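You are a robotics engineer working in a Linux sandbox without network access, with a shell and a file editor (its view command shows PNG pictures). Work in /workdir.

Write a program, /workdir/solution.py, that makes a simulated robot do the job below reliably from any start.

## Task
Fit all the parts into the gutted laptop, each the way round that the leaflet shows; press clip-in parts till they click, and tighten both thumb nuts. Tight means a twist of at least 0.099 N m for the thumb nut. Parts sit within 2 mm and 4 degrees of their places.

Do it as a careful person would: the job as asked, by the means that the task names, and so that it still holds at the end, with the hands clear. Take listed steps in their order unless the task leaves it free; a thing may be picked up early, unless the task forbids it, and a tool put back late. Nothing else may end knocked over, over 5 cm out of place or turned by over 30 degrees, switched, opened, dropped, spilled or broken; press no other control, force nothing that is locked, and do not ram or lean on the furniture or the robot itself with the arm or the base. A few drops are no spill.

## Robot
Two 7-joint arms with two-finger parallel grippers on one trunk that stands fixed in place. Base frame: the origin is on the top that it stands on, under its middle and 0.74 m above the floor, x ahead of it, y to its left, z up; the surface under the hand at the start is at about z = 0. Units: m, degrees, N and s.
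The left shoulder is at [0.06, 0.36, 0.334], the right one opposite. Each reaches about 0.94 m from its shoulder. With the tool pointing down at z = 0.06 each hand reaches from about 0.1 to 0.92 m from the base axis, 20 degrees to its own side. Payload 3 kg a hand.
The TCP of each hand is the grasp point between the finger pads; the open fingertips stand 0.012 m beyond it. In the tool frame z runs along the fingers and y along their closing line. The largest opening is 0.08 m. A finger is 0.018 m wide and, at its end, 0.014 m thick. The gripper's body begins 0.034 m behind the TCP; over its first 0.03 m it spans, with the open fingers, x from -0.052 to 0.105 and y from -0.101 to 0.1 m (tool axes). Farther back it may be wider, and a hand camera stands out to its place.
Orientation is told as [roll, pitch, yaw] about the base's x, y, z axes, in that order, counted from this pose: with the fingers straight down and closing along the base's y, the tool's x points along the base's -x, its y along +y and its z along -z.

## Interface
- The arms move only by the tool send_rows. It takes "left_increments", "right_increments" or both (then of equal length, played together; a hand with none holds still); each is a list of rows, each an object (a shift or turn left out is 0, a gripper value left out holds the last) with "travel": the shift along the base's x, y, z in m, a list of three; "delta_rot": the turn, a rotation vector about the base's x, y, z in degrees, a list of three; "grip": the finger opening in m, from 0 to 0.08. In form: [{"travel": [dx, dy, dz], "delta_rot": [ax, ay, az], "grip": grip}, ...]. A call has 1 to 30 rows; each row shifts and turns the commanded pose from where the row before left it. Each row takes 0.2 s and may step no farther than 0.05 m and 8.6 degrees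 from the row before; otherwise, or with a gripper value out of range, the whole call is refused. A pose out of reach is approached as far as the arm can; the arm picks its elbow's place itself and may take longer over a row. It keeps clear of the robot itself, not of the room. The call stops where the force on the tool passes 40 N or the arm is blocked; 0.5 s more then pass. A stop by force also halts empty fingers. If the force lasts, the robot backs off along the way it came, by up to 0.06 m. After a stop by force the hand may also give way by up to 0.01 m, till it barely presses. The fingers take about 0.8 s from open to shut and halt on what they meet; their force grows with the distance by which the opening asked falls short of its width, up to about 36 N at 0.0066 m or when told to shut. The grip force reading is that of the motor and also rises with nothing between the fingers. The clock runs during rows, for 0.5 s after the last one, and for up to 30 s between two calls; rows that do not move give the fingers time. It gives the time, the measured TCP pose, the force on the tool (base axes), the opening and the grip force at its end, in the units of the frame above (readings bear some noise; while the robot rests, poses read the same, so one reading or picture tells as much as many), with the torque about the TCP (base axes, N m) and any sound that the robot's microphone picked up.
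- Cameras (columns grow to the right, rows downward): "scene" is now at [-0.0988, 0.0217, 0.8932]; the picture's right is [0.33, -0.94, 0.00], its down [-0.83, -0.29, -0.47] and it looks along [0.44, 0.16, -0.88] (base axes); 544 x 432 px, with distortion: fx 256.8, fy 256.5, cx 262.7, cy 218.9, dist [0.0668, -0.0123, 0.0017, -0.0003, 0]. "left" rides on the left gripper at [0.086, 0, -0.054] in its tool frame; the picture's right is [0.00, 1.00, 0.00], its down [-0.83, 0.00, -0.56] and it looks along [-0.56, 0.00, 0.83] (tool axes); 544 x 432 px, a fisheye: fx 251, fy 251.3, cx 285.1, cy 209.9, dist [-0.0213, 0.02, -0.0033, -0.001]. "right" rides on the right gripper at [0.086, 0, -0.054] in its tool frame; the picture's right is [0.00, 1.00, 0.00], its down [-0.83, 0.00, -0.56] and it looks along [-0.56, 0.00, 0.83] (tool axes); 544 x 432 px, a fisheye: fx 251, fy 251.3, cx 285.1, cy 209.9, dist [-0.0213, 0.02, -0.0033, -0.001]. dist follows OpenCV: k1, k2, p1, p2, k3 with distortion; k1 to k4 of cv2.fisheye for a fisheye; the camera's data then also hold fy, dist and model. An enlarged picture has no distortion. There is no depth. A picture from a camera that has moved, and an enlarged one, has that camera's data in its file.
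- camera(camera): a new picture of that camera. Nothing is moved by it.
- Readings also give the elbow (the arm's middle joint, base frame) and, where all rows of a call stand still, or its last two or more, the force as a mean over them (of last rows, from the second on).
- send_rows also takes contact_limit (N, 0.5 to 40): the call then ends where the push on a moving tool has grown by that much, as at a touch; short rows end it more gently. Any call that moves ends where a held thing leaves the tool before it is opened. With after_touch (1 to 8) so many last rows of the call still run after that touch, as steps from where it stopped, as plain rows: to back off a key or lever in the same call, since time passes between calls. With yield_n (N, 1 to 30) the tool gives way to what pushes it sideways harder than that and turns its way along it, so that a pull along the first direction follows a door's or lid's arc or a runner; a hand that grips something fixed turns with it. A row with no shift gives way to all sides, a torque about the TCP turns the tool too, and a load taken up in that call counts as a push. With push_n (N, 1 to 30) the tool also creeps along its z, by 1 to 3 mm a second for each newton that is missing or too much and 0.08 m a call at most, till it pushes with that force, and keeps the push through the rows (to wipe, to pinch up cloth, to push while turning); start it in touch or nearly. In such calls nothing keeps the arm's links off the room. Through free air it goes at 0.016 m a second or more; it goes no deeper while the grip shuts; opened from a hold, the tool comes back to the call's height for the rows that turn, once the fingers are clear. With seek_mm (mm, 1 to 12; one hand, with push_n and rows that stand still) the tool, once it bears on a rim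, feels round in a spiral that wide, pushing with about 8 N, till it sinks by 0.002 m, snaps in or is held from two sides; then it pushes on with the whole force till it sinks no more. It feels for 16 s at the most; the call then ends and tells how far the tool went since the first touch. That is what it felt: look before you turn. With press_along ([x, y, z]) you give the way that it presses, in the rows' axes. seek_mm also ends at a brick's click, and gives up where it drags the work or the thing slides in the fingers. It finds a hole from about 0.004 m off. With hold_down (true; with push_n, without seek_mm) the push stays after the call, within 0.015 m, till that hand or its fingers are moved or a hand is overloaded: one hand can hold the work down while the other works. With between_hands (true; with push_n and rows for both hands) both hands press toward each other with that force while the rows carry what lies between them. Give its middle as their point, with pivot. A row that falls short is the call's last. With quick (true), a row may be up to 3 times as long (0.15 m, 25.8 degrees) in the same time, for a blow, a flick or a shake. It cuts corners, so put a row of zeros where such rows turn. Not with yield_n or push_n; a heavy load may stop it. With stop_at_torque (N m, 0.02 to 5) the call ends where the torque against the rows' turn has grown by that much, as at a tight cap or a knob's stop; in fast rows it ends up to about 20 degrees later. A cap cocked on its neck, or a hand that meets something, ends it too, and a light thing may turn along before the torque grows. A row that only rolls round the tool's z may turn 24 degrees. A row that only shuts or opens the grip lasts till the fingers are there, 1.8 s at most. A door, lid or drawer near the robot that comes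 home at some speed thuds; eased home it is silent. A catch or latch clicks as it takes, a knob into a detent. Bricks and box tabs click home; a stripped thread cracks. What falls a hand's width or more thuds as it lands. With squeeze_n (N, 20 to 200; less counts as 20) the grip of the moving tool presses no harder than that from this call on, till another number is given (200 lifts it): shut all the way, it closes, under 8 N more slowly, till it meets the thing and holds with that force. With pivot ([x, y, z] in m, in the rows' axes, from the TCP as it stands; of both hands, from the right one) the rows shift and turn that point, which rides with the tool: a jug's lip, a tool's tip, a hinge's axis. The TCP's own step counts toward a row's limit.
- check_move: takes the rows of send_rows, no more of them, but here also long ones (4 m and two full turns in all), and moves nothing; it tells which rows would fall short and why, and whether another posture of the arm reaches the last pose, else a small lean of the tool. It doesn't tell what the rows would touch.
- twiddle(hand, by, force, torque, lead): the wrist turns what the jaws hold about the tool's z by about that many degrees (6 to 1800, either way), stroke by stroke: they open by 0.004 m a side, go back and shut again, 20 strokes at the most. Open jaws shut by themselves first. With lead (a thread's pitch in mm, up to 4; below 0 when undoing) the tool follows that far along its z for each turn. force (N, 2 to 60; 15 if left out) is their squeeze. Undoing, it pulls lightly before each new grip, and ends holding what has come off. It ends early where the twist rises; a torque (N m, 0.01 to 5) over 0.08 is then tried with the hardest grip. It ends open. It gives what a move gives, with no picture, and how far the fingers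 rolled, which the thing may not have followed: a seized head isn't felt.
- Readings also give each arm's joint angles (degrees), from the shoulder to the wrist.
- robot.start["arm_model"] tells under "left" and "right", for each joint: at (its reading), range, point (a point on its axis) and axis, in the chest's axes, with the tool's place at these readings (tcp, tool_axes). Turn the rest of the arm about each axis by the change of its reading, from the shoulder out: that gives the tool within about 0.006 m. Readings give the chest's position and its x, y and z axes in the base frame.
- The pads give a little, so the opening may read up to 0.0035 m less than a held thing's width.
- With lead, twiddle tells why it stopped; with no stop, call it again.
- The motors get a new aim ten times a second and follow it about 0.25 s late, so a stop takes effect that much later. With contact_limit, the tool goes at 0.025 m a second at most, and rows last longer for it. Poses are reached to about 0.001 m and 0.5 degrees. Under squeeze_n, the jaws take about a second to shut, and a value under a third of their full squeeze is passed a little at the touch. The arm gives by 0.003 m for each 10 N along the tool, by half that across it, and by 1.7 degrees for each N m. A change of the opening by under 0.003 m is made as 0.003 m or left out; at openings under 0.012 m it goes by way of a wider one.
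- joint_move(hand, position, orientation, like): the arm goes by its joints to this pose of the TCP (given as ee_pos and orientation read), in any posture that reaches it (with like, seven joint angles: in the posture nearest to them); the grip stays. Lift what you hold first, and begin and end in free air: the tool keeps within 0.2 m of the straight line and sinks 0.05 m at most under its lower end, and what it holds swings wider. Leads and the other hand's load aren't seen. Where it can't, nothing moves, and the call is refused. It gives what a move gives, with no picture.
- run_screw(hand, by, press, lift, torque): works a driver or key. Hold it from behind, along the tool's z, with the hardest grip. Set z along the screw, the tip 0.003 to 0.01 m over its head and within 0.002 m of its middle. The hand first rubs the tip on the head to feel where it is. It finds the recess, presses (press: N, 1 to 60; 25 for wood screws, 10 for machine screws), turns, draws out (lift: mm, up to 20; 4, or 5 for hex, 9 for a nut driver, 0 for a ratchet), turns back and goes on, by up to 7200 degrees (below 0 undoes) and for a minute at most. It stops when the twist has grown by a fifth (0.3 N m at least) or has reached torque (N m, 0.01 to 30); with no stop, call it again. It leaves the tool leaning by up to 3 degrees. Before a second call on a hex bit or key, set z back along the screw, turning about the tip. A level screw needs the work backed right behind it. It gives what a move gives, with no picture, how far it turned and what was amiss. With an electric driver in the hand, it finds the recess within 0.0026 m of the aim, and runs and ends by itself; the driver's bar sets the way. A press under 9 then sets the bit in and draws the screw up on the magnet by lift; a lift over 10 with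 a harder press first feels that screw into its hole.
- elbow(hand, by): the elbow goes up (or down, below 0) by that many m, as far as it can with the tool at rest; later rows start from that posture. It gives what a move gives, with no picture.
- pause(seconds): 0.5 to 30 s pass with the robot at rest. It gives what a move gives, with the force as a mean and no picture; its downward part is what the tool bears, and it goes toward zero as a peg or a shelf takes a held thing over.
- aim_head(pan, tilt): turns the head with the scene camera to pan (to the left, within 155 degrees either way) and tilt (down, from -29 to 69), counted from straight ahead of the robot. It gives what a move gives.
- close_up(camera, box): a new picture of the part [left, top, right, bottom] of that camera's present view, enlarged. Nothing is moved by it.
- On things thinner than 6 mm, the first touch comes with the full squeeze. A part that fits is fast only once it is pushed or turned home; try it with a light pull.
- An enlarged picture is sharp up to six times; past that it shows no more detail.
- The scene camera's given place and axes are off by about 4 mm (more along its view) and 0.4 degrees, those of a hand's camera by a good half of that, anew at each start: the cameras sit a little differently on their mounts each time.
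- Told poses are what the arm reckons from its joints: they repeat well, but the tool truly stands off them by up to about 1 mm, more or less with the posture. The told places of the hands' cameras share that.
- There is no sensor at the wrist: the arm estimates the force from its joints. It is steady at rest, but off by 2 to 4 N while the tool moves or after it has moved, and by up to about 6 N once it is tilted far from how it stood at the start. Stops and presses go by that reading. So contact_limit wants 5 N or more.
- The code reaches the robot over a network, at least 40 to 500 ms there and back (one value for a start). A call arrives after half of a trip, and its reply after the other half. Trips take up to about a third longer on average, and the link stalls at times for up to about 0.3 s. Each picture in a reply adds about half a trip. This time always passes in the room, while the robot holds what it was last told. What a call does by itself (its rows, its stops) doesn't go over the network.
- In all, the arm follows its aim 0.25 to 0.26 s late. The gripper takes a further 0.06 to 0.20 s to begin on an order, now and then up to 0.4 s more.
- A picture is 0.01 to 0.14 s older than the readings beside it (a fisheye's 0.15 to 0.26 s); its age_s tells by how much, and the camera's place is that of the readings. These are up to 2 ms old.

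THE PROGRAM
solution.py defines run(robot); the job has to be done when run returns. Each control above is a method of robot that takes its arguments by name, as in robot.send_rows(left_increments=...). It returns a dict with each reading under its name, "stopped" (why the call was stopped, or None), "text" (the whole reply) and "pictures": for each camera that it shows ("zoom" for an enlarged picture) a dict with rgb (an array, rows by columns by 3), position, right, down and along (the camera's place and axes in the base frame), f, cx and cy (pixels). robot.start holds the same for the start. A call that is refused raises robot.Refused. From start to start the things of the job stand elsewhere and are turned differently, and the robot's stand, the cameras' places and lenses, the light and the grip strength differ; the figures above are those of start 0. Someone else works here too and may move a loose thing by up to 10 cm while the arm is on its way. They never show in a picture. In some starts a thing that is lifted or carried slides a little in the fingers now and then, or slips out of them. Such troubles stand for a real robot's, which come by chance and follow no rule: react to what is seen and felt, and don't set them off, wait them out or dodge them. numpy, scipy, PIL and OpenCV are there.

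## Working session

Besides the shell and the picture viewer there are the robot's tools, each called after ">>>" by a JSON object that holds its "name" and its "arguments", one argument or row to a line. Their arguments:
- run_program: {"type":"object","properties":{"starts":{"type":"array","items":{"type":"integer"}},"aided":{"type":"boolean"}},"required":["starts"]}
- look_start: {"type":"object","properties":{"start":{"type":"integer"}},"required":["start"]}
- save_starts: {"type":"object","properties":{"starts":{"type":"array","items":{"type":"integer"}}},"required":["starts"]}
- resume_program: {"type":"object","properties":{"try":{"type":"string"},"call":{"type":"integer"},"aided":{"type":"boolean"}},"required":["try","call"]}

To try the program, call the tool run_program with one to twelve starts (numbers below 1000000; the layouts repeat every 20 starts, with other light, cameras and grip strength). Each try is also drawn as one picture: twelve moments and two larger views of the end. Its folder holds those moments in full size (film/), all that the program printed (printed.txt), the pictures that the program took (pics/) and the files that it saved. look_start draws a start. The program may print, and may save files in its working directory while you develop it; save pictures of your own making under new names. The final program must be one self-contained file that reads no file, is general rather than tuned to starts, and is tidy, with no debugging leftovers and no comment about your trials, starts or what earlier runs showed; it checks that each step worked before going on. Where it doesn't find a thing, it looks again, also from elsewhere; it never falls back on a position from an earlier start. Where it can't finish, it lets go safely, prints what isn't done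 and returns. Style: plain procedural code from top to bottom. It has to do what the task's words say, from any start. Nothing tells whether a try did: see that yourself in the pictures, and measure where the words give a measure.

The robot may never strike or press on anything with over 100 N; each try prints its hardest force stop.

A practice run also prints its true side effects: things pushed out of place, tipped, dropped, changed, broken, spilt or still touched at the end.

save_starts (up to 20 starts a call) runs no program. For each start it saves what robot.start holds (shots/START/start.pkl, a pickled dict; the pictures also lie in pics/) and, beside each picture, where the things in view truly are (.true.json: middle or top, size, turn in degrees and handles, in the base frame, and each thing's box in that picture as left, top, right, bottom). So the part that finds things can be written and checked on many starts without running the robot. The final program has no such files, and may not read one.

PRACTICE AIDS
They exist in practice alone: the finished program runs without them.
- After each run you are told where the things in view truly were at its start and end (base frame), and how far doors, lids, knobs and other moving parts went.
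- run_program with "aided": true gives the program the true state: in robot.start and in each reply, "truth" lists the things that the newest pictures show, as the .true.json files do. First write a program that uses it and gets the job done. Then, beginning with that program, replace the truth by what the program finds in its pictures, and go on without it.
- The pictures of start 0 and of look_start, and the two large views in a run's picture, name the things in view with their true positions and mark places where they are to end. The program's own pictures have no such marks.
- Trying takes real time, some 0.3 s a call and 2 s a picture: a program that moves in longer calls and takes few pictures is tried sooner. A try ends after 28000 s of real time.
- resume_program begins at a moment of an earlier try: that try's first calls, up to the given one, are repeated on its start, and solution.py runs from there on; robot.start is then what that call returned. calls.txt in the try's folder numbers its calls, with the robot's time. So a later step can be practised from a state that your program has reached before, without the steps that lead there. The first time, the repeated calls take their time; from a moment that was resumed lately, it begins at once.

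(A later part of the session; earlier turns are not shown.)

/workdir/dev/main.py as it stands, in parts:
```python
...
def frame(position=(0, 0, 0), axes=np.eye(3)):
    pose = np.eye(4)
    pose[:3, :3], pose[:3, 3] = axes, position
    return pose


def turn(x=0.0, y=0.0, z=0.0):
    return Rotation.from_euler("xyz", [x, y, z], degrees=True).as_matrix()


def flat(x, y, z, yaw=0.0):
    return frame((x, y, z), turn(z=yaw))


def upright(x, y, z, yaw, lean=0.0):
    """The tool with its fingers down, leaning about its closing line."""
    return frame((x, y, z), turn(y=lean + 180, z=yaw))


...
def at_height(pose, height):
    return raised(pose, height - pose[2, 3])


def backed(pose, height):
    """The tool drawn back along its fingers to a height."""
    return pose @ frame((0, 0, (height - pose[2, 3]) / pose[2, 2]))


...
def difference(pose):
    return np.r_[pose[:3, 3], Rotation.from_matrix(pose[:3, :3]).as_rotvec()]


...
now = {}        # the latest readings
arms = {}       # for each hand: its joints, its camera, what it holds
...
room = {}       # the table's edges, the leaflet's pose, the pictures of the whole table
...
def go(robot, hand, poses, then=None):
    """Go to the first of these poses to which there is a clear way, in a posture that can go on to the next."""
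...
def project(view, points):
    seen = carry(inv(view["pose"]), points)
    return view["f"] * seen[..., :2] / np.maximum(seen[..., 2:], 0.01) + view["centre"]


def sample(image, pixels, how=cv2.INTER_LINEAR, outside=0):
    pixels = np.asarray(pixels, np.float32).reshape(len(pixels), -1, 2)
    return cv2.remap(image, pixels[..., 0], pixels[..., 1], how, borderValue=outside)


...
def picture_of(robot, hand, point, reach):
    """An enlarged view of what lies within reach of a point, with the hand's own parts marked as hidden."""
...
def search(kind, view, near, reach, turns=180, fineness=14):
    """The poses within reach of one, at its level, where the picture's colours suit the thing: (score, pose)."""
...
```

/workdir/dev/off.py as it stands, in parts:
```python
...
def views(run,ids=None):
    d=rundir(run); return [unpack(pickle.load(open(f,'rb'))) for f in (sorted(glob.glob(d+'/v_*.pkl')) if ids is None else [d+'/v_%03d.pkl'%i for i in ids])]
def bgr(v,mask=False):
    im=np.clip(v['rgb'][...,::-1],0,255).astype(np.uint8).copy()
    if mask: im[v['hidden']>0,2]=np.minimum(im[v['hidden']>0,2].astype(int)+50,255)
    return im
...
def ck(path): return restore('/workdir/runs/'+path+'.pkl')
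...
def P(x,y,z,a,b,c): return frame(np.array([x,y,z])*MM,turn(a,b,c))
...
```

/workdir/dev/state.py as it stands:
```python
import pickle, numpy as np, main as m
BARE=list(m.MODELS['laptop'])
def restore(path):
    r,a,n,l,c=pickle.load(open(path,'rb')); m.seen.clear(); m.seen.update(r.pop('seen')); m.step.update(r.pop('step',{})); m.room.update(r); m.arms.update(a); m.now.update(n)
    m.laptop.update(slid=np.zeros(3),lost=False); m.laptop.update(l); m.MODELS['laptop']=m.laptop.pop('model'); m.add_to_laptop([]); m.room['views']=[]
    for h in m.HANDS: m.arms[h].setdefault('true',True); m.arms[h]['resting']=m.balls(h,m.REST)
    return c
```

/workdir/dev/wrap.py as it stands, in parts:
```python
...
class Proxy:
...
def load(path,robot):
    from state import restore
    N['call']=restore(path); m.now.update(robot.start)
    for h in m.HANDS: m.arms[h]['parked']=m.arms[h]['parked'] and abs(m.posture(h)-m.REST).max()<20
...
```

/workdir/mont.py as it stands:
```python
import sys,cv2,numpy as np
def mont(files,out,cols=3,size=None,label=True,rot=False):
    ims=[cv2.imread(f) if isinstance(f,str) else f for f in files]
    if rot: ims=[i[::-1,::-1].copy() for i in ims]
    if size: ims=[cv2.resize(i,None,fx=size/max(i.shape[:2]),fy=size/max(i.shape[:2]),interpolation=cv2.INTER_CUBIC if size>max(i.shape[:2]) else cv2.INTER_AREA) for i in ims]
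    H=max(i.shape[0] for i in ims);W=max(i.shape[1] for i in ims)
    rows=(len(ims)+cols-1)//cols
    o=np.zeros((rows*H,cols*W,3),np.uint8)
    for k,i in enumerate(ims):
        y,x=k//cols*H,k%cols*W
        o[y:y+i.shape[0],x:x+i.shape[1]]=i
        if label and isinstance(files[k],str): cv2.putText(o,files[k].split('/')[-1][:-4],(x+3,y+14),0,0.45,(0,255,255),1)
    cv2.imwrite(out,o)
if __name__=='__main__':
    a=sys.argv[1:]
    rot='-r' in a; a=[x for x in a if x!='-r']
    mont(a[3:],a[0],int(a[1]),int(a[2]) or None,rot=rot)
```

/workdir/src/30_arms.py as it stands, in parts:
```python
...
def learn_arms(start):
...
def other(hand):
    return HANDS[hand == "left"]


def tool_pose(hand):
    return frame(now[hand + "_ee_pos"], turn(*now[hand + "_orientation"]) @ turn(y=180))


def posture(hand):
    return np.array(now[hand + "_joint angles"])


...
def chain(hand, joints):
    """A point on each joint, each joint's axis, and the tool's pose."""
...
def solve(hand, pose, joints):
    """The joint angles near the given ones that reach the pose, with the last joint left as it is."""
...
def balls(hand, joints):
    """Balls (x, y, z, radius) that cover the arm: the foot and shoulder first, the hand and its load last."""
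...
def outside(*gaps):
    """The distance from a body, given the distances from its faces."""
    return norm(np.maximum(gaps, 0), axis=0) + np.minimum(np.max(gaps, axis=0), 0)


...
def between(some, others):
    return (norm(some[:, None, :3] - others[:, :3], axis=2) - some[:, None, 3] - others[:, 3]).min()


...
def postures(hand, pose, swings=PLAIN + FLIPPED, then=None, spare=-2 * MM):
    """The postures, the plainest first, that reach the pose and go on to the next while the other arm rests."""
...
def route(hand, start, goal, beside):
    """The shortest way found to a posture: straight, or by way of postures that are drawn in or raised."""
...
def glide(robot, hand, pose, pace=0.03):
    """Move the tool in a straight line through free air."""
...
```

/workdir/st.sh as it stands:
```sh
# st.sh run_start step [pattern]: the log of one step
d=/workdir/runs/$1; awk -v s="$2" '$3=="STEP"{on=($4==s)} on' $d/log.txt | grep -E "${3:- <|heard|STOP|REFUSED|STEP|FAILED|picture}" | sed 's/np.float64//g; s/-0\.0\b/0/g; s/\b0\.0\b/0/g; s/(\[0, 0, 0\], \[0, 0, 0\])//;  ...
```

```bash
cd /workdir && echo L9; W=170 sh st.sh 050_start9 15 ' <|STOP|REFUSED' | head -22; echo L10; W=170 sh st.sh 050_start10 13 ' <|STOP|REFUSED|join' | head -22; echo L13;  W=170 sh st.sh 050_start13 14 ' <|STOP|REFUSED|join' | head -20;  echo L15; W=170 sh st.sh 050_start15 10 ' <|STOP|REFUSED|join' | head -24
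```

```text
L9
1197 <find_laptop (320.61 509.35 -0.05 | -0.01 -0.05 -88.99)
1197 <best_plan (0.6, 'right', -89, '(156.75 19.00 25.70 | 180.00 0.00 -0.00)', None, 0)
1197 <best_plan (0.6, 'right', -89, '(156.75 19.00 25.70 | 180.00 0.00 -0.00)', None, 0)
1197 <best_plan (0.1, 'left', -89, '(-19.00 101.75 25.70 | 180.00 0.00 -90.00)', None, 0)
1197 <best_plan (0.1, 'left', -89, '(-19.00 101.75 25.70 | 180.00 0.00 -90.00)', None, 0)
1197 <best_plan None
1197 <best_plan None
1197 <best_plan (3.1, 'left', -89, '(-19.00 -101.75 25.70 | 180.00 0.00 90.00)', None, 0)
1197 <best_plan (3.3, 'left', -89, '(19.00 -101.75 25.70 | 180.00 0.00 90.00)', None, 0)
1197 <best_plan (0.1, 'left', -89, '(-19.00 101.75 25.70 | 180.00 0.00 -90.00)', None, 0)
1203 <come_down ('left', '(422.01 530.17 25.61 | -179.95 -0.01 -178.99)')
1206 <slide_laptop TROUBLE the fingers do not get behind the laptop's wall
1206 <fit_part TROUBLE the fingers do not get behind the laptop's wall
1210 <locate ('hard disk', '(503.96 179.82 -0.60 | 0.01 0.00 70.95)')
1210 <best_plan (9.4, 'left', 71, '(1.41 -0.00 17.60 | 180.00 -15.00 -0.00)', True, 66)
1233 <pick (0.42 0.17 0.26 | -0.08 -0.02 0.03)
1233 <set_in TROUBLE the left hand has no clear way to its aim
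1233 <fit_part TROUBLE the left hand has no clear way to its aim
1244 <lay_down 
1249 <locate ('hard disk', '(506.39 178.01 -0.48 | 0.01 0.00 71.17)')
1249 <best_plan (10.3, 'left', 71, '(1.41 0.00 17.60 | 180.00 15.00 180.00)', True, 66)
1271 <pick (-0.65 -0.84 0.14 | -0.16 -0.12 0.11)
L10
1331 join r 1.0 (518.8 -125.1 358.0) [-0.2, 0.1, 52.6] F [0.4, 0.5, 0] gap 0 gf 33.3 
1332 join r 0 (458.4 -264.1 502.4) [-0.2, 0.1, 48.6] F [0.7, 2.0, -0.1] gap 0 gf 33.5 
1333 join r 1.0 (295.6 -359.7 646.7) [-0.1, -0.2, 45.1] F [0.3, 0.9, -0.5] gap 0 gf 33.6 
1334 join l 2.0 (157.6 -27.8 200.5) [0.2, 0, -155.8] F [0.3, 0.7, 0.6] gap 0.0515 gf 0.1 
1335 <locate ('hinge cover', '(13.21 -92.29 -0.54 | 0.02 -0.01 -139.79)')
1335 <best_plan (14.7, 'right', -140, '(-0.00 5.09 20.30 | 180.00 15.00 90.00)', True, 56)
1335 <best_plan (4.9, 'left', -140, '(4.73 0.00 17.05 | 180.00 -38.00 180.00)', False, 28)
1336 join l 0 (392.8 326.7 360.3) [0, -0.2, -5.8] F [-0.6, -1.7, -0.1] gap 0.0515 gf 0.1 
1337 <clear_place (326.00 358.00 -0.60 | 0.00 0.00 45.00)
1338 join l 4.0 (-108.8 252.7 483.4) [0.1, 0.2, 172.7] F [-0.6, 1.0, 0.2] gap 0.0515 gf 0 
1339 join l 5.0 (-178.6 148.9 382.8) [-15.6, 1.5, 179.3] F [-1.3, 0.6, 0.5] gap 0.0515 gf 0.1 
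1340 join l 6.0 (-190.1 42.6 281.7) [-20.0, 11.9, -168.1] F [0, 0.8, -0.9] gap 0.0515 gf 0.1 
1341 joint_move REFUSED it found no way there; nothing moved
1341 join l 6.0 (-133.4 -53.2 175.5) [-14.6, 25.2, -154.6] F [0.1, 0.5, -0.9] gap 0.0515 gf 0 
1342 joint_move REFUSED it found no way there; nothing moved
1342 joint_move REFUSED it found no way there; nothing moved
1342 joint_move REFUSED it found no way there; nothing moved
1342 joint_move REFUSED it found no way there; nothing moved
1342 joint_move REFUSED it found no way there; nothing moved
1342 joint_move REFUSED it found no way there; nothing moved
1342 join l 5.0 (-127.7 -56.7 168.4) [-14.2, 26.1, -154.1] F [-0.4, -0.1, 0.9] gap 0.0515 gf 0.1 
1343 joint_move REFUSED it found no way there; nothing moved
L13
1320 join l 1.0 (296.0 359.7 645.7) [0, -0.1, -45.2] F [-1.3, -1.5, -0.8] gap 0 gf 0 
1321 join r 4.0 (111.6 30.2 200.1) [-0.1, -0.2, 163.1] F [3.1, 1.4, -0.4] gap 0 gf 28.0 
1322 <locate ('charging jack', '(-33.22 77.49 -0.37 | 0.02 0.00 153.75)')
1322 <best_plan None
1322 <best_plan (9.3, 'right', 154, '(3.34 -3.34 17.05 | 180.00 -38.00 135.00)', False, 34)
1323 join r 0 (392.6 -276.9 360.0) [0, -0.1, 14.0] F [2.5, 2.4, -1.3] gap 0 gf 27.8 
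1324 <clear_place (383.00 -278.00 -0.40 | 0.00 0.00 0.00)
1325 join r 1.0 (14.7 -164.9 483.4) [0.2, 0, -77.1] F [2.9, 1.3, -0.8] gap 0 gf 28.0 
1326 join r 0 (-103.5 -243.9 483.1) [0, 0.1, -35.2] F [3.2, 2.7, 0.3] gap 0 gf 28.0 
1327 joint_move REFUSED it found no way there; nothing moved
1327 joint_move REFUSED it found no way there; nothing moved
1327 join r 3.0 (-168.2 -147.8 448.4) [-2.5, -20.5, -82.6] F [3.5, 0.6, 1.2] gap 0 gf 27.6 
1328 joint_move REFUSED it found no way there; nothing moved
1328 joint_move REFUSED it found no way there; nothing moved
1328 joint_move REFUSED it found no way there; nothing moved
1328 join r 11.0 (-180.4 12.7 270.9) [36.5, -8.1, -170.2] F [0.5, 0.3, 2.7] gap 0 gf 27.6 
1329 joint_move REFUSED it found no way there; nothing moved
1329 joint_move REFUSED it found no way there; nothing moved
1329 joint_move REFUSED it found no way there; nothing moved
1329 join r 5.0 (-187.3 -134.0 376.8) [22.3, -0.7, -172.0] F [1.5, 1.0, 0.3] gap 0 gf 28.2 
L15
919 join l 0 (295.7 359.8 645.9) [-0.2, 0.1, -45.1] F [1.8, -1.9, -1.7] gap 0.0603 gf 0 
920 join r 1.0 (404.5 -252.7 534.4) [-4.5, 16.2, 64.1] F [-0.1, -1.2, -0.1] gap 0 gf 24.7 
921 join r 1.0 (435.5 -114.5 423.3) [-1.9, 27.4, 91.9] F [1.0, 0, -0.4] gap 0 gf 25.0 
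922 join r 4.0 (405.4 -46.6 367.7) [6.7, 31.0, 111.2] F [0.8, -0.5, -0.1] gap 0 gf 24.7 
923 join r 2.0 (347.7 16.7 311.9) [6.0, 22.3, 126.5] F [1.3, -0.3, -0.5] gap 0 gf 24.5 
924 join r 1.0 (151.5 107.6 199.9) [0.1, 0.3, 155.8] F [1.3, 0.1, 0.7] gap 0 gf 24.8 
925 <locate ('thumb nut', '(8.45 174.95 -1.09 | -0.03 0.02 -90.20)')
925 <best_plan None
925 <best_plan (4.1, 'right', -90, '(-0.00 -4.73 17.05 | 180.00 -38.00 90.00)', False, 28)
926 join r 5.0 (300.1 -11.1 240.0) [4.1, 22.5, 120.1] F [-0.1, 1.1, -0.1] gap 0 gf 24.8 
927 join r 6.0 (343.8 -82.0 260.7) [2.1, 31.9, 100.9] F [0.2, 0, -1.4] gap 0 gf 24.8 
928 join r 1.0 (380.4 -121.9 280.1) [-7.3, 22.2, 78.5] F [0.6, 1.8, -1.0] gap 0 gf 25.4 
929 join r 0 (393.4 -305.0 359.8) [0.1, 0.2, 9.2] F [-0.6, 1.4, -0.5] gap 0 gf 24.9 
930 <clear_place (382.00 -306.00 -1.20 | 0.00 0.00 0.00)
931 join r 4.0 (-114.5 -260.4 483.4) [0.2, 0.1, -155.8] F [0.6, 0.7, -0.8] gap 0 gf 24.9 
932 join r 4.0 (-194.2 -142.2 382.3) [7.9, 1.2, -162.2] F [1.3, -0.7, 0.3] gap 0 gf 24.3 
933 join r 6.0 (-216.3 -23.1 281.7) [9.7, 9.2, -170.6] F [1.3, 0.6, 1.2] gap 0 gf 24.6 
934 join r 2.0 (-93.8 175.2 80.1) [0.2, 38.0, 180.0] F [0.1, 0.9, -0.4] gap 0 gf 24.8 
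937 joint_move REFUSED it found no way there; nothing moved
937 join r 0 (-65.3 175.5 73.9) [0.2, 37.9, 179.1] F [0.2, 1.4, -0.2] gap 0.0483 gf 0.1 
938 joint_move REFUSED it found no way there; nothing moved
938 join r 4.0 (-50.5 175.7 71.4) [0.2, 38.0, 178.7] F [-0.5, 1.2, 0.2] gap 0.0483 gf 0.1 
939 joint_move REFUSED it found no way there; nothing moved
939 joint_move REFUSED it found no way there; nothing moved
```

```bash
cd /workdir && echo L15; W=150 sh st.sh 050_start15 10 ' <|STOP|REFUSED|join' | sed -n '22,$p' | uniq -c | head -22;  echo L10; W=150 sh st.sh 050_start10 13 ' <|STOP|REFUSED|join' | sed -n '22,$p' | uniq -c | head -24; echo L13;  W=150 sh st.sh 050_start13 14 ' <|STOP|REFUSED|join' | sed -n '20,$p' | uniq -c | head -16
```

```text
L15
      1 938 join r 4.0 (-50.5 175.7 71.4) [0.2, 38.0, 178.7] F [-0.5, 1.2, 0.2] gap 0.0483 gf 0.1 
      2 939 joint_move REFUSED it found no way there; nothing moved
      1 938 <pick TROUBLE the right hand has no clear way to its aim
      1 938 <fit_part TROUBLE the right hand has no clear way to its aim
      1 939 join r 2.0 (-194.4 -9.5 277.3) [9.4, 9.5, -173.1] F [0.8, 1.5, -0.8] gap 0.0483 gf 0.1 
      1 940 join r 3.0 (-181.4 -128.3 380.7) [7.1, 1.2, -164.8] F [-0.1, 0.1, -0.7] gap 0.0483 gf 0 
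      1 941 join r 2.0 (-108.8 -251.3 483.0) [-0.2, 0, -158.1] F [0.2, 1.1, -0.1] gap 0.0483 gf 0 
      1 942 join r 0 (260.2 -359.8 482.9) [0, 0.1, 77.0] F [0, 1.4, 0] gap 0.0483 gf 0 
      1 943 join r 0 (351.0 -123.7 341.3) [-0.1, 0.4, 115.9] F [0.8, -0.2, -0.2] gap 0.0483 gf 0 
      1 944 join r 5.0 (158.5 104.8 200.0) [0, 0.4, 155.0] F [0.7, 0.4, -1.0] gap 0.0483 gf 0.1 
      1 945 <locate ('thumb nut', '(10.08 175.28 -1.10 | -0.04 0.01 -91.08)')
      1 945 <best_plan None
      1 945 <best_plan (5.3, 'left', -91, '(4.09 2.36 17.05 | 180.00 -38.00 -150.00)', False, 28)
      1 946 join r 1.0 (390.6 -100.1 360.2) [0.1, 0.1, 38.1] F [-0.1, 1.7, -0.3] gap 0.0483 gf 0.1 
      1 947 <clear_place (354.00 -106.00 -0.10 | 0.00 0.00 0.00)
      1 948 join r 1.0 (296.1 -359.8 646.7) [-0.1, -0.2, 44.9] F [1.0, 0.5, -0.7] gap 0.0483 gf 0.1 
      1 949 join l 7.0 (301.9 93.3 79.7) [-0.1, 0.1, -93.3] F [1.8, -1.8, -2.3] gap 0.0603 gf 0.1 
      1 950 join l 2.0 (250.0 98.0 79.8) [-7.6, 5.4, -88.6] F [0.8, -1.6, 0.3] gap 0.0603 gf 0.1 
      1 951 join l 1.0 (211.5 105.1 79.5) [-10.6, 11.9, -84.9] F [1.8, -1.7, 0] gap 0.0603 gf 0.1 
      1 952 join l 1.0 (145.7 116.2 79.8) [-11.4, 23.7, -77.7] F [1.9, -1.2, -1.5] gap 0.0603 gf 0.1 
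      1 953 joint_move REFUSED it found no way there; nothing moved
      1 953 join l 1.0 (89.7 114.4 81.0) [-8.1, 30.6, -70.1] F [1.1, -1.6, -0.5] gap 0.0603 gf 0.2 
L10
      1 1343 joint_move REFUSED it found no way there; nothing moved
      1 1342 <pick TROUBLE the left hand has no clear way to its aim
      1 1342 <fit_part TROUBLE the left hand has no clear way to its aim
      1 1343 join l 4.0 (-168.4 74.9 326.5) [-14.7, 8.4, -167.9] F [-0.1, -1.4, -0.2] gap 0.0515 gf 0 
      1 1344 join l 3.0 (-145.2 149.8 404.5) [-9.2, 2.9, -174.1] F [-0.2, -0.8, 0.3] gap 0.0515 gf 0 
      1 1345 join l 3.0 (-93.8 231.9 483.7) [0.2, 0, -177.9] F [-1.1, 0.4, -0.3] gap 0.0515 gf 0 
      1 1346 join l 1.0 (345.1 139.9 389.6) [-0.1, -0.2, -75.7] F [-0.8, 0.6, -0.3] gap 0.0515 gf 0 
      1 1347 join l 2.0 (159.0 -26.9 199.4) [0.2, 0.1, -156.0] F [2.2, 0.1, 0.4] gap 0.0515 gf 0 
      1 1348 <locate ('hinge cover', '(12.81 -92.96 -0.53 | 0.02 -0.02 -139.73)')
      1 1348 <best_plan (14.3, 'right', -140, '(-0.00 5.09 20.30 | 180.00 15.00 90.00)', True, 56)
      1 1348 <best_plan (4.1, 'left', -140, '(4.73 0.00 17.05 | 180.00 -38.00 180.00)', False, 28)
      1 1349 join l 0 (392.5 327.2 360.6) [-0.1, -0.2, -5.9] F [-0.4, -0.4, 1.0] gap 0.0515 gf 0.1 
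      1 1350 <clear_place (326.00 358.00 -0.60 | 0.00 0.00 45.00)
      1 1351 join l 4.0 (-108.4 252.1 483.5) [0.1, 0.1, 173.0] F [-0.2, -2.7, 0.6] gap 0.0515 gf 0 
      1 1352 join l 4.0 (-178.3 147.9 382.4) [-15.6, 1.6, 179.6] F [-0.6, -0.4, 0.7] gap 0.0515 gf 0 
      1 1353 join l 7.0 (-189.9 41.8 281.2) [-20.2, 12.1, -167.8] F [-1.3, 0.9, -0.9] gap 0.0515 gf 0 
      1 1354 joint_move REFUSED it found no way there; nothing moved
      1 1354 join l 6.0 (-133.2 -53.7 174.5) [-14.7, 25.2, -154.5] F [-1.5, -1.0, 0.7] gap 0.0515 gf 0 
      6 1355 joint_move REFUSED it found no way there; nothing moved
      1 1355 join l 5.0 (-126.3 -57.4 167.0) [-14.2, 26.0, -153.4] F [0.5, 0.3, -0.6] gap 0.0515 gf 0.1 
      1 1356 joint_move REFUSED it found no way there; nothing moved
      1 1355 <pick TROUBLE the left hand has no clear way to its aim
      1 1355 <fit_part TROUBLE the left hand has no clear way to its aim
      2 1356 joint_move REFUSED it found no way there; nothing moved
L13
      1 1329 join r 5.0 (-187.3 -134.0 376.8) [22.3, -0.7, -172.0] F [1.5, 1.0, 0.3] gap 0 gf 28.2 
      1 1330 join r 4.0 (-111.3 -257.2 483.5) [-0.2, -0.1, 175.2] F [2.6, 1.4, -0.4] gap 0 gf 28.2 
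      1 1331 join r 5.0 (-171.9 -169.0 399.7) [22.5, 6.2, 169.1] F [1.9, 0.8, 1.4] gap 0 gf 27.7 
      2 1332 joint_move REFUSED it found no way there; nothing moved
      1 1332 join r 5.0 (-180.6 -145.6 382.3) [26.5, 8.9, 166.0] F [3.2, 0.1, -0.6] gap 0 gf 28.3 
      1 1333 joint_move REFUSED it found no way there; nothing moved
      1 1333 join r 4.0 (-182.9 -133.4 372.4) [28.0, 10.1, 164.5] F [1.9, 0.7, 2.4] gap 0 gf 27.3 
      1 1334 joint_move REFUSED it found no way there; nothing moved
      1 1333 <pick TROUBLE the right hand has no clear way to its aim
      1 1333 <fit_part TROUBLE the right hand has no clear way to its aim
      1 1334 join r 4.0 (-85.7 -222.9 483.1) [0.1, -0.1, 167.7] F [2.9, 2.5, 1.5] gap 0 gf 27.8 
      1 1335 join r 3.0 (140.5 -73.8 437.0) [1.6, -2.7, 134.2] F [2.3, 1.4, 1.3] gap 0 gf 28.1 
      1 1336 join r 1.0 (431.6 -235.0 389.9) [-0.1, -0.2, 99.2] F [1.5, 1.8, 1.0] gap 0 gf 28.2 
      1 1337 join r 3.0 (119.1 27.8 199.3) [0.2, 0.2, 161.7] F [5.2, 1.0, 0.4] gap 0 gf 27.6 
      1 1338 <locate ('charging jack', '(-33.14 77.31 -0.38 | 0.02 0.00 153.74)')
      1 1338 <best_plan None
```

```bash
cd /workdir && grep -h REFUSED runs/05*/log.txt | cut -c12- | sort | uniq -c; cd dev; cat > t_r1.py <<'E'
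from off import *
def parts(hand,q):
    own=balls(hand,q); x,y,z=own[6:,:3].T; r=own[6:,3]
    G={'pole':np.hypot(x,y)-0.024-r,'polefoot':outside(np.hypot(x,y)-0.056,z-0.042)-r,'head':outside(np.hypot(x,y)-0.12,0.82-z)-r,'bar':outside(np.abs(x+0.026)-0.098,np.abs(y)-0.029,np.abs(z-0.096)-0.013)-r,'bench':outside(x-room['front']+0.14,z-0.25)-r}
    s=' '.join('%s %.0f(%d)'%(k,g.min()*1e3,g.argmin()+6) for k,g in G.items() if g.min()<0.04)
    B={'foot':between(own[12:],own[:3])-0.02,'sh':between(own[12:],own[3:6])-0.012,'other':between(own[6:],arms[other(hand)]['resting'])-0.02}
    return s+' '+' '.join('%s %.0f'%(k,g*1e3) for k,g in B.items() if g<0.04)
def trace(hand,q0,pose):
    for q in postures(hand,pose):
        way=route(hand,q0,q,arms[other(hand)]['resting'])
        if way:
            last=q0
            for w in way:
                for s in (0.5,1):
                    j=last+s*(w-last); print('  ',s,np.round(j).astype(int),np.round(chain(hand,j)[2][:3,3]*1e3).astype(int),parts(hand,j))
                last=w
            return
if __name__=='__main__':
  for run,hand,part,hold,frm in (('050_start10/ck_done12','left',P(13.21,-92.29,-.5,0,0,-139.79),P(4.73,0,17.05,180,-38,180),upright(.3928,.3267,.36,-5.8)),
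    ('050_start13/ck_done13','right',P(-33.22,77.49,0,0,0,153.75),P(3.34,-3.34,17.05,180,-38,135),upright(.3926,-.2769,.36,14)),
    ('050_start15/ck_done9','right',P(8.45,174.95,-1,0,0,-90.2),P(0,-4.73,17.05,180,-38,90),upright(.3934,-.305,.36,9))):
    ck(run); print(run,room['front']); tool=part@hold; hover=backed(tool,0.08); q0=next(postures(hand,frm))
    trace(hand,q0,at_height(hover@frame((-0.06,0,0)),0.08))
    for p in (backed(tool,0.07),tool):
        for q in list(postures(hand,p))[:1]: print('   goal',np.round(q).astype(int),np.round(p[:3,3]*1e3),parts(hand,q))
print(arms['left']['range'].tolist())
E
python t_r1.py
```

```text
    328 joint_move REFUSED it found no way there; nothing moved
050_start10/ck_done12 -0.10399999999999976
   goal [148  43 -43 114   8  66 -40] [ -22. -122.   70.] pole 36(10) bar 31(14) bench 13(12) other 34
   goal [148  48 -43 120  13  57 -43] [ 10. -95.  17.] pole 15(10) polefoot 7(23) bar 8(14) 
050_start13/ck_done13 -0.09599999999999975
   goal [147  50 -48 105  28  82 -26] [-48. 121.  70.] bench 12(13) other 21
   goal [146  50 -44 113  29  72 -27] [-35.  82.  17.] pole 14(19) polefoot 26(23) bar 9(19) bench 23(13) 
050_start15/ck_done9 -0.1559999999999998
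   0.5 [ 80 -52   0 148   0  84 -27] [109 -85 430]  
   1 [150 -65   0 145   0 100 -54] [-114 -261  483]  
   0.5 [151 -51  -6 144  -2  90 -54] [-161 -201  443]  
   1 [152 -37 -12 144  -4  79 -54] [-194 -142  383]  
   0.5 [153 -23 -17 139  -5  74 -54] [-212  -84  338]  
   1 [153  -9 -22 134  -6  68 -54] [-216  -24  282]  
   0.5 [152  16 -30 124 -10  60 -54] [-175   85  177] bench 33(25) 
   1 [150  41 -38 113 -13  52 -54] [-94 175  80] bench 1(28) 
   goal [152  43 -44 119  -9  45 -59] [-38. 175.  70.]  other 39
   goal [150  51 -44 120  -3  36 -64] [  4. 175.  16.] pole 21(10) polefoot 25(18) bar 12(13) other 10
[[-164.0, 164.0], [-99.0, 99.0], [-164.0, 164.0], [6.0, 174.0], [-164.0, 164.0], [-33.0, 179.0], [-209.0, 119.0]]
```

```bash
cd /workdir && cat > solution.py <<'E'
import sys; sys.path.insert(0,'/workdir/dev')
from wrap import *
import re
def run(robot):
    robot=Proxy(robot); m.now.update(robot.start); m.learn_arms(robot.start); m.room.update(front=-0.1,back=0.73,left=0.93,right=-0.82)
    m.room['leaflet']=m.flat(0.53,0.5,0,-90)
    out=[]
    for hand,sg in (('right',-1),('left',1)):
        m.glide(robot,hand,m.at_height(m.tool_pose(hand),0.36))
    for hand,sg in (('right',-1),('left',1)):
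      for beta in (0,-sg*35,sg*35,sg*80):
        for face in (0,90,180,270):
            for lean in (0,-25,35):
              if lean and (face!=180 and lean<0 or face!=0 and lean>0): continue
              start=m.upright(*(m.turn(z=beta)@(0.22,0,0))[:2],0.1,beta+face)
              if not lean:
                ok=next(m.postures(hand,start,m.PLAIN),None) is not None
                if ok:
                    try: m.go(robot,hand,[start])
                    except m.Trouble: ok=False
              if not ok: continue
              for z in (0.015,0.06,0.2):
                a=m.upright(*(m.turn(z=beta)@(0.2,0,0))[:2],z,beta+face,lean); b=m.upright(0,0,z,beta+face,lean); tool=m.tool_pose(hand)
                rows=[{'travel':(q[:3,3]-p[:3,3]).tolist(),'delta_rot':np.degrees(m.difference(q@m.inv(p))[3:]).tolist()} for p,q in ((tool,a),(a,b))]
                t=robot.check_move(**{hand+'_increments':rows})['text']
                s=re.search(r'row 2 \(row 2: (.*?); short by ([0-9.]+) m and ([0-9.]+)',t)
                if s:
                    pose=m.upright(*(m.turn(z=beta)@(float(s[2]),0,0))[:2],z,beta+face,lean)
                    out.append((hand,beta,face,lean,z,s[1],float(s[2]),pose,m.posture(hand)))
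    pickle.dump(out,open('guard.pkl','wb')); print(len(out))
E
```

```text
(no output)
```

>>> {"name": "run_program", "arguments": {
  "starts": [0]
}}

```text
start 0: the program ran to its end; ended at 86 s after 93 calls; force stops 0; side effects: none; picture: runs/051_start0/film.png
truly, at the start (base frame, m): gutted laptop middle [0.338, 0.308, 0.009], turned -85.0 degrees; main board middle [0.189, 0.72, 0.018], turned 116.0 degrees; heat sink middle [0.376, 0.605, 0.009], turned -77.0 degrees; cooling fan middle [0.371, 0.789, 0.005], turned -166.0 degrees; port board middle [0.431, -0.2, 0.005], turned 54.0 degrees; laptop speaker middle [0.427, -0.115, 0.005], turned -104.0 degrees; laptop speaker middle [0.459, -0.012, 0.005], turned -17.0 degrees; processor middle [0.27, -0.03, 0.015], turned -93.0 degrees; ram module middle [0.267, 0.044, 0.016], turned -93.0 degrees; ram module middle [0.329, 0.041, 0.016], turned -93.0 degrees; solid state stick middle [0.327, -0.057, 0.016], turned -93.0 degrees; wifi card middle [0.267, -0.09, 0.016], turned -93.0 degrees; coin cell middle [0.319, -0.129, 0.016], turned -93.0 degrees; thumb nut middle [0.195, -0.165, 0.005], turned 28.0 degrees; charging jack middle [0.451, 0.104, 0.006], turned 8.0 degrees; hinge cover middle [0.127, 0.151, 0.005], turned -150.0 degrees
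truly, at the end (base frame, m): gutted laptop middle [0.338, 0.308, 0.009], turned -85.0 degrees; main board middle [0.189, 0.72, 0.018], turned 116.0 degrees; heat sink middle [0.376, 0.605, 0.009], turned -77.0 degrees; cooling fan middle [0.371, 0.789, 0.005], turned -166.0 degrees; port board middle [0.431, -0.2, 0.005], turned 54.0 degrees; laptop speaker middle [0.427, -0.115, 0.005], turned -104.0 degrees; laptop speaker middle [0.459, -0.012, 0.005], turned -17.0 degrees; processor middle [0.27, -0.03, 0.015], turned -93.0 degrees; ram module middle [0.267, 0.044, 0.016], turned -93.0 degrees; ram module middle [0.329, 0.041, 0.016], turned -93.0 degrees; solid state stick middle [0.327, -0.057, 0.016], turned -93.0 degrees; charging jack middle [0.451, 0.104, 0.006], turned 8.0 degrees; hinge cover middle [0.127, 0.151, 0.005], turned -150.0 degrees; hinge cover middle [0.505, 0.058, 0.005], turned -15.0 degrees; slim hard disk middle [0.645, 0.036, 0.004], turned 143.0 degrees; flat battery pack middle [0.584, 0.144, 0.005], turned 15.0 degrees
66
```

```bash
cd /workdir/dev && cat > t_r2.py <<'E'
from off import *
ck('050_start10/ck_done12')
for hand,beta,face,lean,z,why,d,pose,q in pickle.load(open('/workdir/runs/051_start0/guard.pkl','rb')):
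    q=solve(hand,pose,q)
    if q is None or 'body' not in why: print(hand,beta,face,lean,z,why[:20],d); continue
    own=balls(hand,q); x,y,zz=own[6:,:3].T; r=own[6:,3]
    G={'pole':np.hypot(x,y)-0.024-r,'pf':outside(np.hypot(x,y)-0.056,zz-0.042)-r,'bar':outside(np.abs(x+0.026)-0.098,np.abs(y)-0.029,np.abs(zz-0.096)-0.013)-r}
    print(hand[0],beta,face,lean,z,d,' '.join('%s %.0f(%d)'%(k,g.min()*1e3,g.argmin()+6) for k,g in G.items() if g.min()<0.03))
E
python t_r2.py | paste - - | column -t -s$'\t'
```

```text
bash: column: command not found
```

View /workdir/runs/050_start13/film.png

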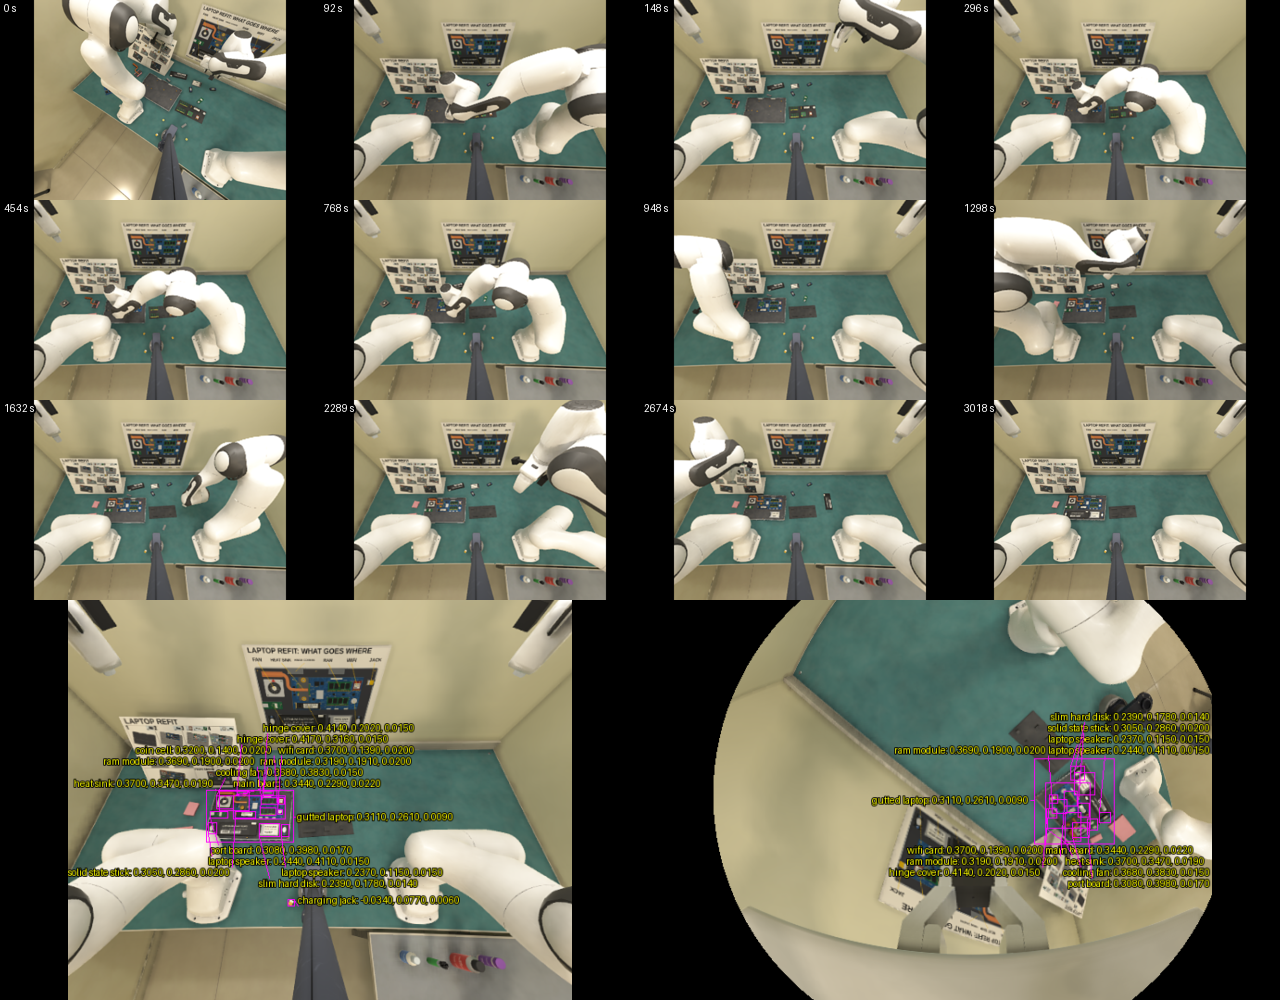

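```bash
cd /workdir/dev && python t_r2.py | paste - - | tr '\t' '|'
```

```text
r 0 0 0 0.015 0.143 pole -7(13) pf 20(19) bar -17(19)|r 0 0 0 0.06 0.123 pole -19(13) bar -2(19)
r 0 0 0 0.2 0.092 pole -42(19)|r 0 0 35 0.015 0.067 pole -14(19) pf 7(24) bar -18(20)
r 0 0 35 0.06 0.058 pole -23(19) pf 10(24) bar -11(16)|r 0 0 35 0.2 0.026 pole -31(19)
r 0 90 0 0.015 0.145 pole -7(13) pf 6(18) bar -25(18)|r 0 90 0 0.06 0.124 pole -19(13) bar -20(18)
r 0 90 0 0.2 0.089 pole -39(18)|r 0 180 0 0.015 0.086 pole -29(13) pf 2(21) bar -21(25)
r 0 180 0 0.06 0.072 pole -26(13) pf 18(23) bar -20(16)|r 0 180 0 0.2 0.04 pole -39(28)
r 0 180 -25 0.015 0.063 pole 3(13) pf 4(23) bar -15(22)|r 0 180 -25 0.06 0.05 pole -6(13) pf 8(23) bar -25(16)
r 0 180 -25 0.2 0.013 pole -33(21)|r 0 270 0 0.015 0.144 pole 16(14) pf 6(14) bar -25(14)
r 0 270 0 0.06 0.123 pole -5(14) bar -20(14)|right 0 270 0 0.2 the arm would meet t 0.089
r 35 0 0 0.015 0.163 pole -26(13) pf 22(19) bar -8(19)|r 35 0 0 0.06 0.125 pole -61(13) bar -2(19)
r 35 0 0 0.2 0.109 pole -70(13)|r 35 0 35 0.015 0.069 pole -12(19) pf 9(24) bar -13(20)
r 35 0 35 0.06 0.061 pole -20(19) pf 12(24) bar -5(16)|r 35 0 35 0.2 0.03 pole -35(19)
r 35 90 0 0.015 0.163 pole -27(13) pf 17(18) bar -8(18)|r 35 90 0 0.06 0.15 pole -39(13) bar -12(18)
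r 35 90 0 0.2 0.109 pole -70(13)|r 35 180 0 0.015 0.088 pole -63(13) pf 2(21) bar -17(25)
r 35 180 0 0.06 0.072 pole -49(13) pf 18(24) bar -20(22)|r 35 180 0 0.2 0.047 pole -32(28)
r 35 180 -25 0.015 0.066 pole -26(13) pf 6(24) bar -15(22)|r 35 180 -25 0.06 0.059 pole -33(13) pf 11(24) bar -13(17)
r 35 180 -25 0.2 0.027 pole -62(13)|l 0 0 0 0.015 0.144 pole -7(12) pf 20(19) bar -17(19)
l 0 0 0 0.06 0.123 pole -20(12) bar -2(19)|l 0 0 0 0.2 0.092 pole -42(19)
l 0 0 35 0.015 0.069 pole -12(19) pf 9(23) bar -18(20)|l 0 0 35 0.06 0.058 pole -23(19) pf 10(23) bar -11(16)
l 0 0 35 0.2 0.028 pole -33(19)|l 0 90 0 0.015 0.145 pole 17(18) pf 6(18) bar -25(18)
l 0 90 0 0.06 0.123 pole -5(18) bar -20(18)|left 0 90 0 0.2 the arm would meet t 0.089
l 0 180 0 0.015 0.086 pole -28(12) pf 2(22) bar -21(25)|l 0 180 0 0.06 0.072 pole -26(12) pf 18(24) bar -20(16)
l 0 180 0 0.2 0.04 pole -39(28)|l 0 180 -25 0.015 0.063 pole 4(12) pf 4(24) bar -15(21)
l 0 180 -25 0.06 0.049 pole -6(12) pf 8(23) bar -25(16)|l 0 180 -25 0.2 0.013 pole -33(22)
l 0 270 0 0.015 0.148 pole -6(12) pf 8(14) bar -24(14)|l 0 270 0 0.06 0.125 pole -20(12) bar -20(14)
l 0 270 0 0.2 0.089 pole -39(14)|l -35 0 0 0.015 0.163 pole -27(12) pf 22(19) bar -8(19)
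l -35 0 0 0.06 0.125 pole -63(12) bar -2(19)|l -35 0 0 0.2 0.109 pole -73(12)
l -35 0 35 0.015 0.069 pole -12(19) pf 9(24) bar -13(20)|l -35 0 35 0.06 0.061 pole -20(19) pf 12(23) bar -5(16)
l -35 0 35 0.2 0.031 pole -36(19)|l -35 180 0 0.015 0.086 pole -61(12) pf 2(21) bar -18(25)
l -35 180 0 0.06 0.072 pole -49(12) pf 18(23) bar -20(21)|l -35 180 0 0.2 0.045 pole -34(28)
l -35 180 -25 0.015 0.066 pole -26(12) pf 6(23) bar -15(21)|l -35 180 -25 0.06 0.059 pole -33(12) pf 11(23) bar -13(15)
l -35 180 -25 0.2 0.027 pole -61(12)|l -35 270 0 0.015 0.163 pole -27(12) pf 17(14) bar -8(14)
l -35 270 0 0.06 0.15 pole -39(12) bar -12(14)|l -35 270 0 0.2 0.109 pole -71(12)
```

```bash
cd /workdir && cat > solution.py <<'E'
import sys; sys.path.insert(0,'/workdir/dev')
from wrap import *
import re
def run(robot):
    robot=Proxy(robot); m.now.update(robot.start); m.learn_arms(robot.start); m.room.update(front=-0.1,back=0.73,left=0.93,right=-0.82)
    m.room['leaflet']=m.flat(0.53,0.5,0,-90)
    for hand,sg in (('right',-1),('left',1)):
        m.glide(robot,hand,m.at_height(m.tool_pose(hand),0.36))
    m.now.update(robot.aim_head(pan=0,tilt=62))
    hand='right'
    for x,y,z in ((0.35,0,0.35),(0.25,-0.25,0.4),(-0.05,-0.22,0.55),(-0.15,-0.2,0.5)):
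        yaw=np.degrees(np.arctan2(-y,-0.05-x))
        try: m.go(robot,hand,[m.upright(x,y,z,yaw+a,-ln) for ln in (40,30,20,10) for a in (0,20,-20,40,-40)])
        except m.Trouble as e: print(e); continue
        for h in (0.15,0.55):
            v=m.picture_of(robot,hand,np.array([-0.05,0,h]),0.4)
E
sed -n '/def upright/,/^$/p' dev/main.py | head -4
```

```text
def upright(x, y, z, yaw, lean=0.0):
    """The tool with its fingers down, leaning about its closing line."""
    return frame((x, y, z), turn(y=lean + 180, z=yaw))
```

>>> {"name": "run_program", "arguments": {
  "starts": [0]
}}

```text
start 0: the program ran to its end; ended at 49 s after 27 calls; force stops 0; side effects: none; picture: runs/052_start0/film.png
truly, at the start (base frame, m): gutted laptop middle [0.338, 0.308, 0.009], turned -85.0 degrees; main board middle [0.189, 0.72, 0.018], turned 116.0 degrees; heat sink middle [0.376, 0.605, 0.009], turned -77.0 degrees; cooling fan middle [0.371, 0.789, 0.005], turned -166.0 degrees; port board middle [0.431, -0.2, 0.005], turned 54.0 degrees; laptop speaker middle [0.427, -0.115, 0.005], turned -104.0 degrees; laptop speaker middle [0.459, -0.012, 0.005], turned -17.0 degrees; processor middle [0.27, -0.03, 0.015], turned -93.0 degrees; ram module middle [0.267, 0.044, 0.016], turned -93.0 degrees; ram module middle [0.329, 0.041, 0.016], turned -93.0 degrees; solid state stick middle [0.327, -0.057, 0.016], turned -93.0 degrees; wifi card middle [0.267, -0.09, 0.016], turned -93.0 degrees; coin cell middle [0.319, -0.129, 0.016], turned -93.0 degrees; thumb nut middle [0.195, -0.165, 0.005], turned 28.0 degrees; charging jack middle [0.451, 0.104, 0.006], turned 8.0 degrees; hinge cover middle [0.127, 0.151, 0.005], turned -150.0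 degrees
truly, at the end (base frame, m): gutted laptop middle [0.338, 0.308, 0.009], turned -85.0 degrees; main board middle [0.189, 0.72, 0.018], turned 116.0 degrees; heat sink middle [0.376, 0.605, 0.009], turned -77.0 degrees; cooling fan middle [0.371, 0.789, 0.005], turned -166.0 degrees; port board middle [0.431, -0.2, 0.005], turned 54.0 degrees; laptop speaker middle [0.427, -0.115, 0.005], turned -104.0 degrees; laptop speaker middle [0.459, -0.012, 0.005], turned -17.0 degrees; processor middle [0.27, -0.03, 0.015], turned -93.0 degrees; ram module middle [0.267, 0.044, 0.016], turned -93.0 degrees; ram module middle [0.329, 0.041, 0.016], turned -93.0 degrees; solid state stick middle [0.327, -0.057, 0.016], turned -93.0 degrees; wifi card middle [0.267, -0.09, 0.016], turned -93.0 degrees; coin cell middle [0.319, -0.129, 0.016], turned -93.0 degrees; thumb nut middle [0.195, -0.165, 0.005], turned 28.0 degrees; thumb nut middle [0.185, -0.056, 0.005], turned -23.0 degrees; charging jack middle [0.451, 0.104, 0.006], turned 8.0 degrees
```

```bash
cd /workdir/dev && python - <<'E'
from off import *
V=views('052_start0'); I=[]
for v in V:
    im=bgr(v); print(np.round(v['pose'][:3,3],3),im.shape)
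    for x in (0,-0.1):
        pts=project(v,np.array([(x,0,z) for z in np.arange(0,0.91,0.1)]))
        for p in pts: cv2.circle(im,tuple(np.clip(p,-9999,9999).astype(int)),3,(0,0,255) if x==0 else (255,0,0),-1)
    I.append(cv2.resize(im,(400,400)))
while len(I)<8: I.append(I[0]*0)
cv2.imwrite('/workdir/o.png',np.vstack([np.hstack(I[1::2]),np.hstack(I[0::2])]))
E
```

```text
[0.451 0.    0.337] (544, 544, 3)
[0.451 0.    0.337] (544, 544, 3)
[ 0.327 -0.315  0.386] (544, 544, 3)
[ 0.328 -0.315  0.386] (544, 544, 3)
[-0.05  -0.32   0.536] (544, 544, 3)
[-0.05  -0.32   0.536] (544, 544, 3)
[-0.195 -0.29   0.486] (544, 544, 3)
[-0.195 -0.29   0.487] (544, 544, 3)
```

View /workdir/o.png

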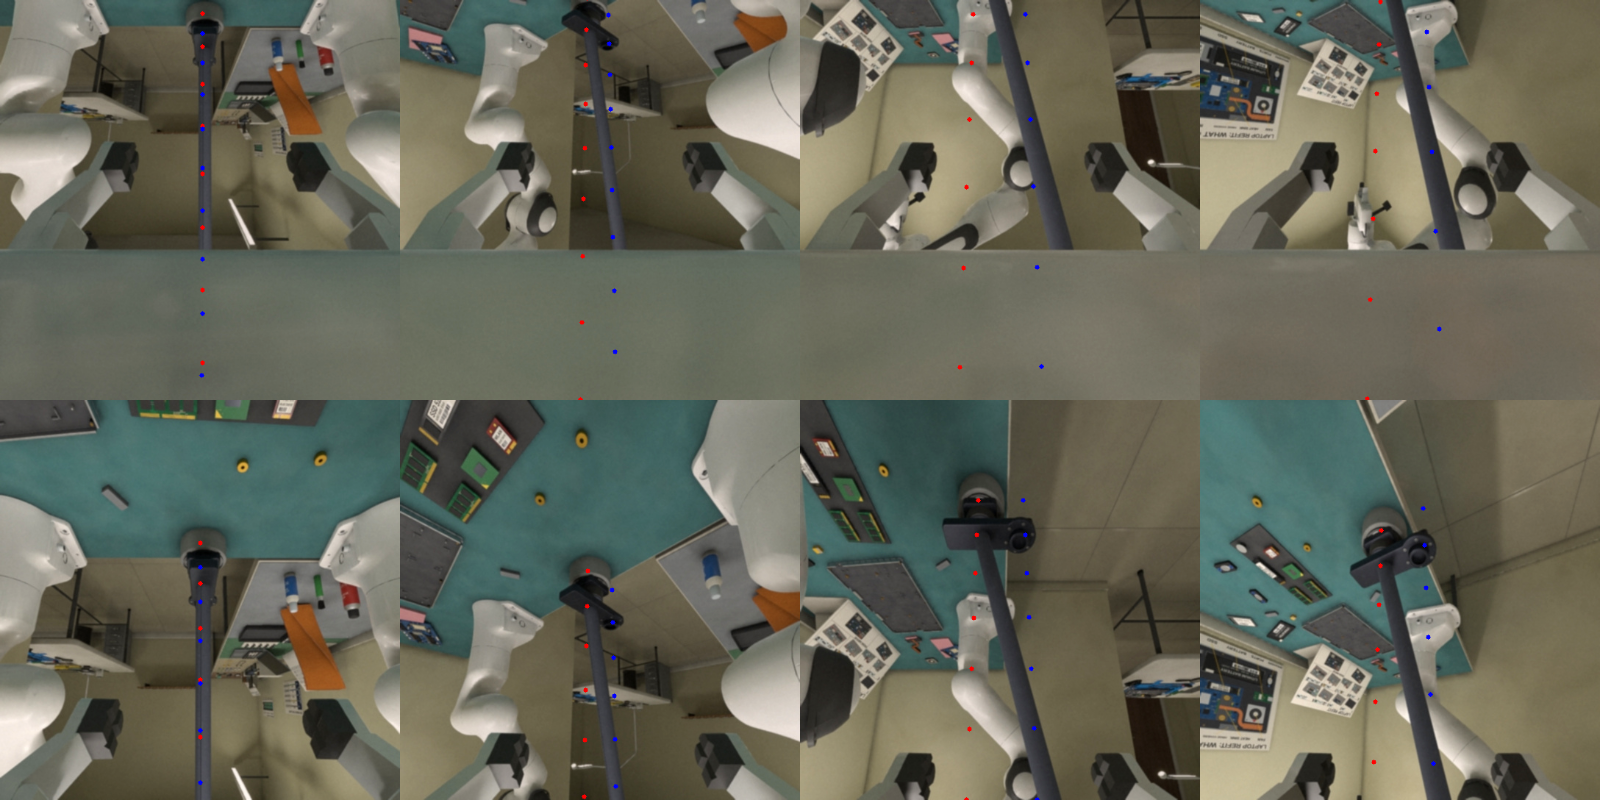

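```bash
cd /workdir/dev && python - <<'E'
from off import *
V=views('052_start0')
for v in (V[4],V[5],V[6],V[7]):
    X,Z=np.meshgrid(np.arange(-0.25,0.12,0.001),np.arange(0.7,-0.02,-0.001))
    im=sample(bgr(v),project(v,np.dstack([X,0*X,Z])))
    for z in np.arange(0,0.71,0.1): cv2.line(im,(0,int((0.7-z)*1000)),(20,int((0.7-z)*1000)),(0,0,255),1)
    for x in (-0.2,-0.1,0,0.1): cv2.line(im,(int((x+0.25)*1000),0),(int((x+0.25)*1000),720),(0,255,255),1)
    cv2.line(im,(250,700),(250-140,0),(0,0,255),1)
    v['im']=im
cv2.imwrite('/workdir/o.png',np.hstack([v['im'] for v in (V[5],V[7])]))
cv2.imwrite('/workdir/o.png',np.hstack([v['im'] for v in (V[4],V[6])]))
E
```

```text
(no output)
```

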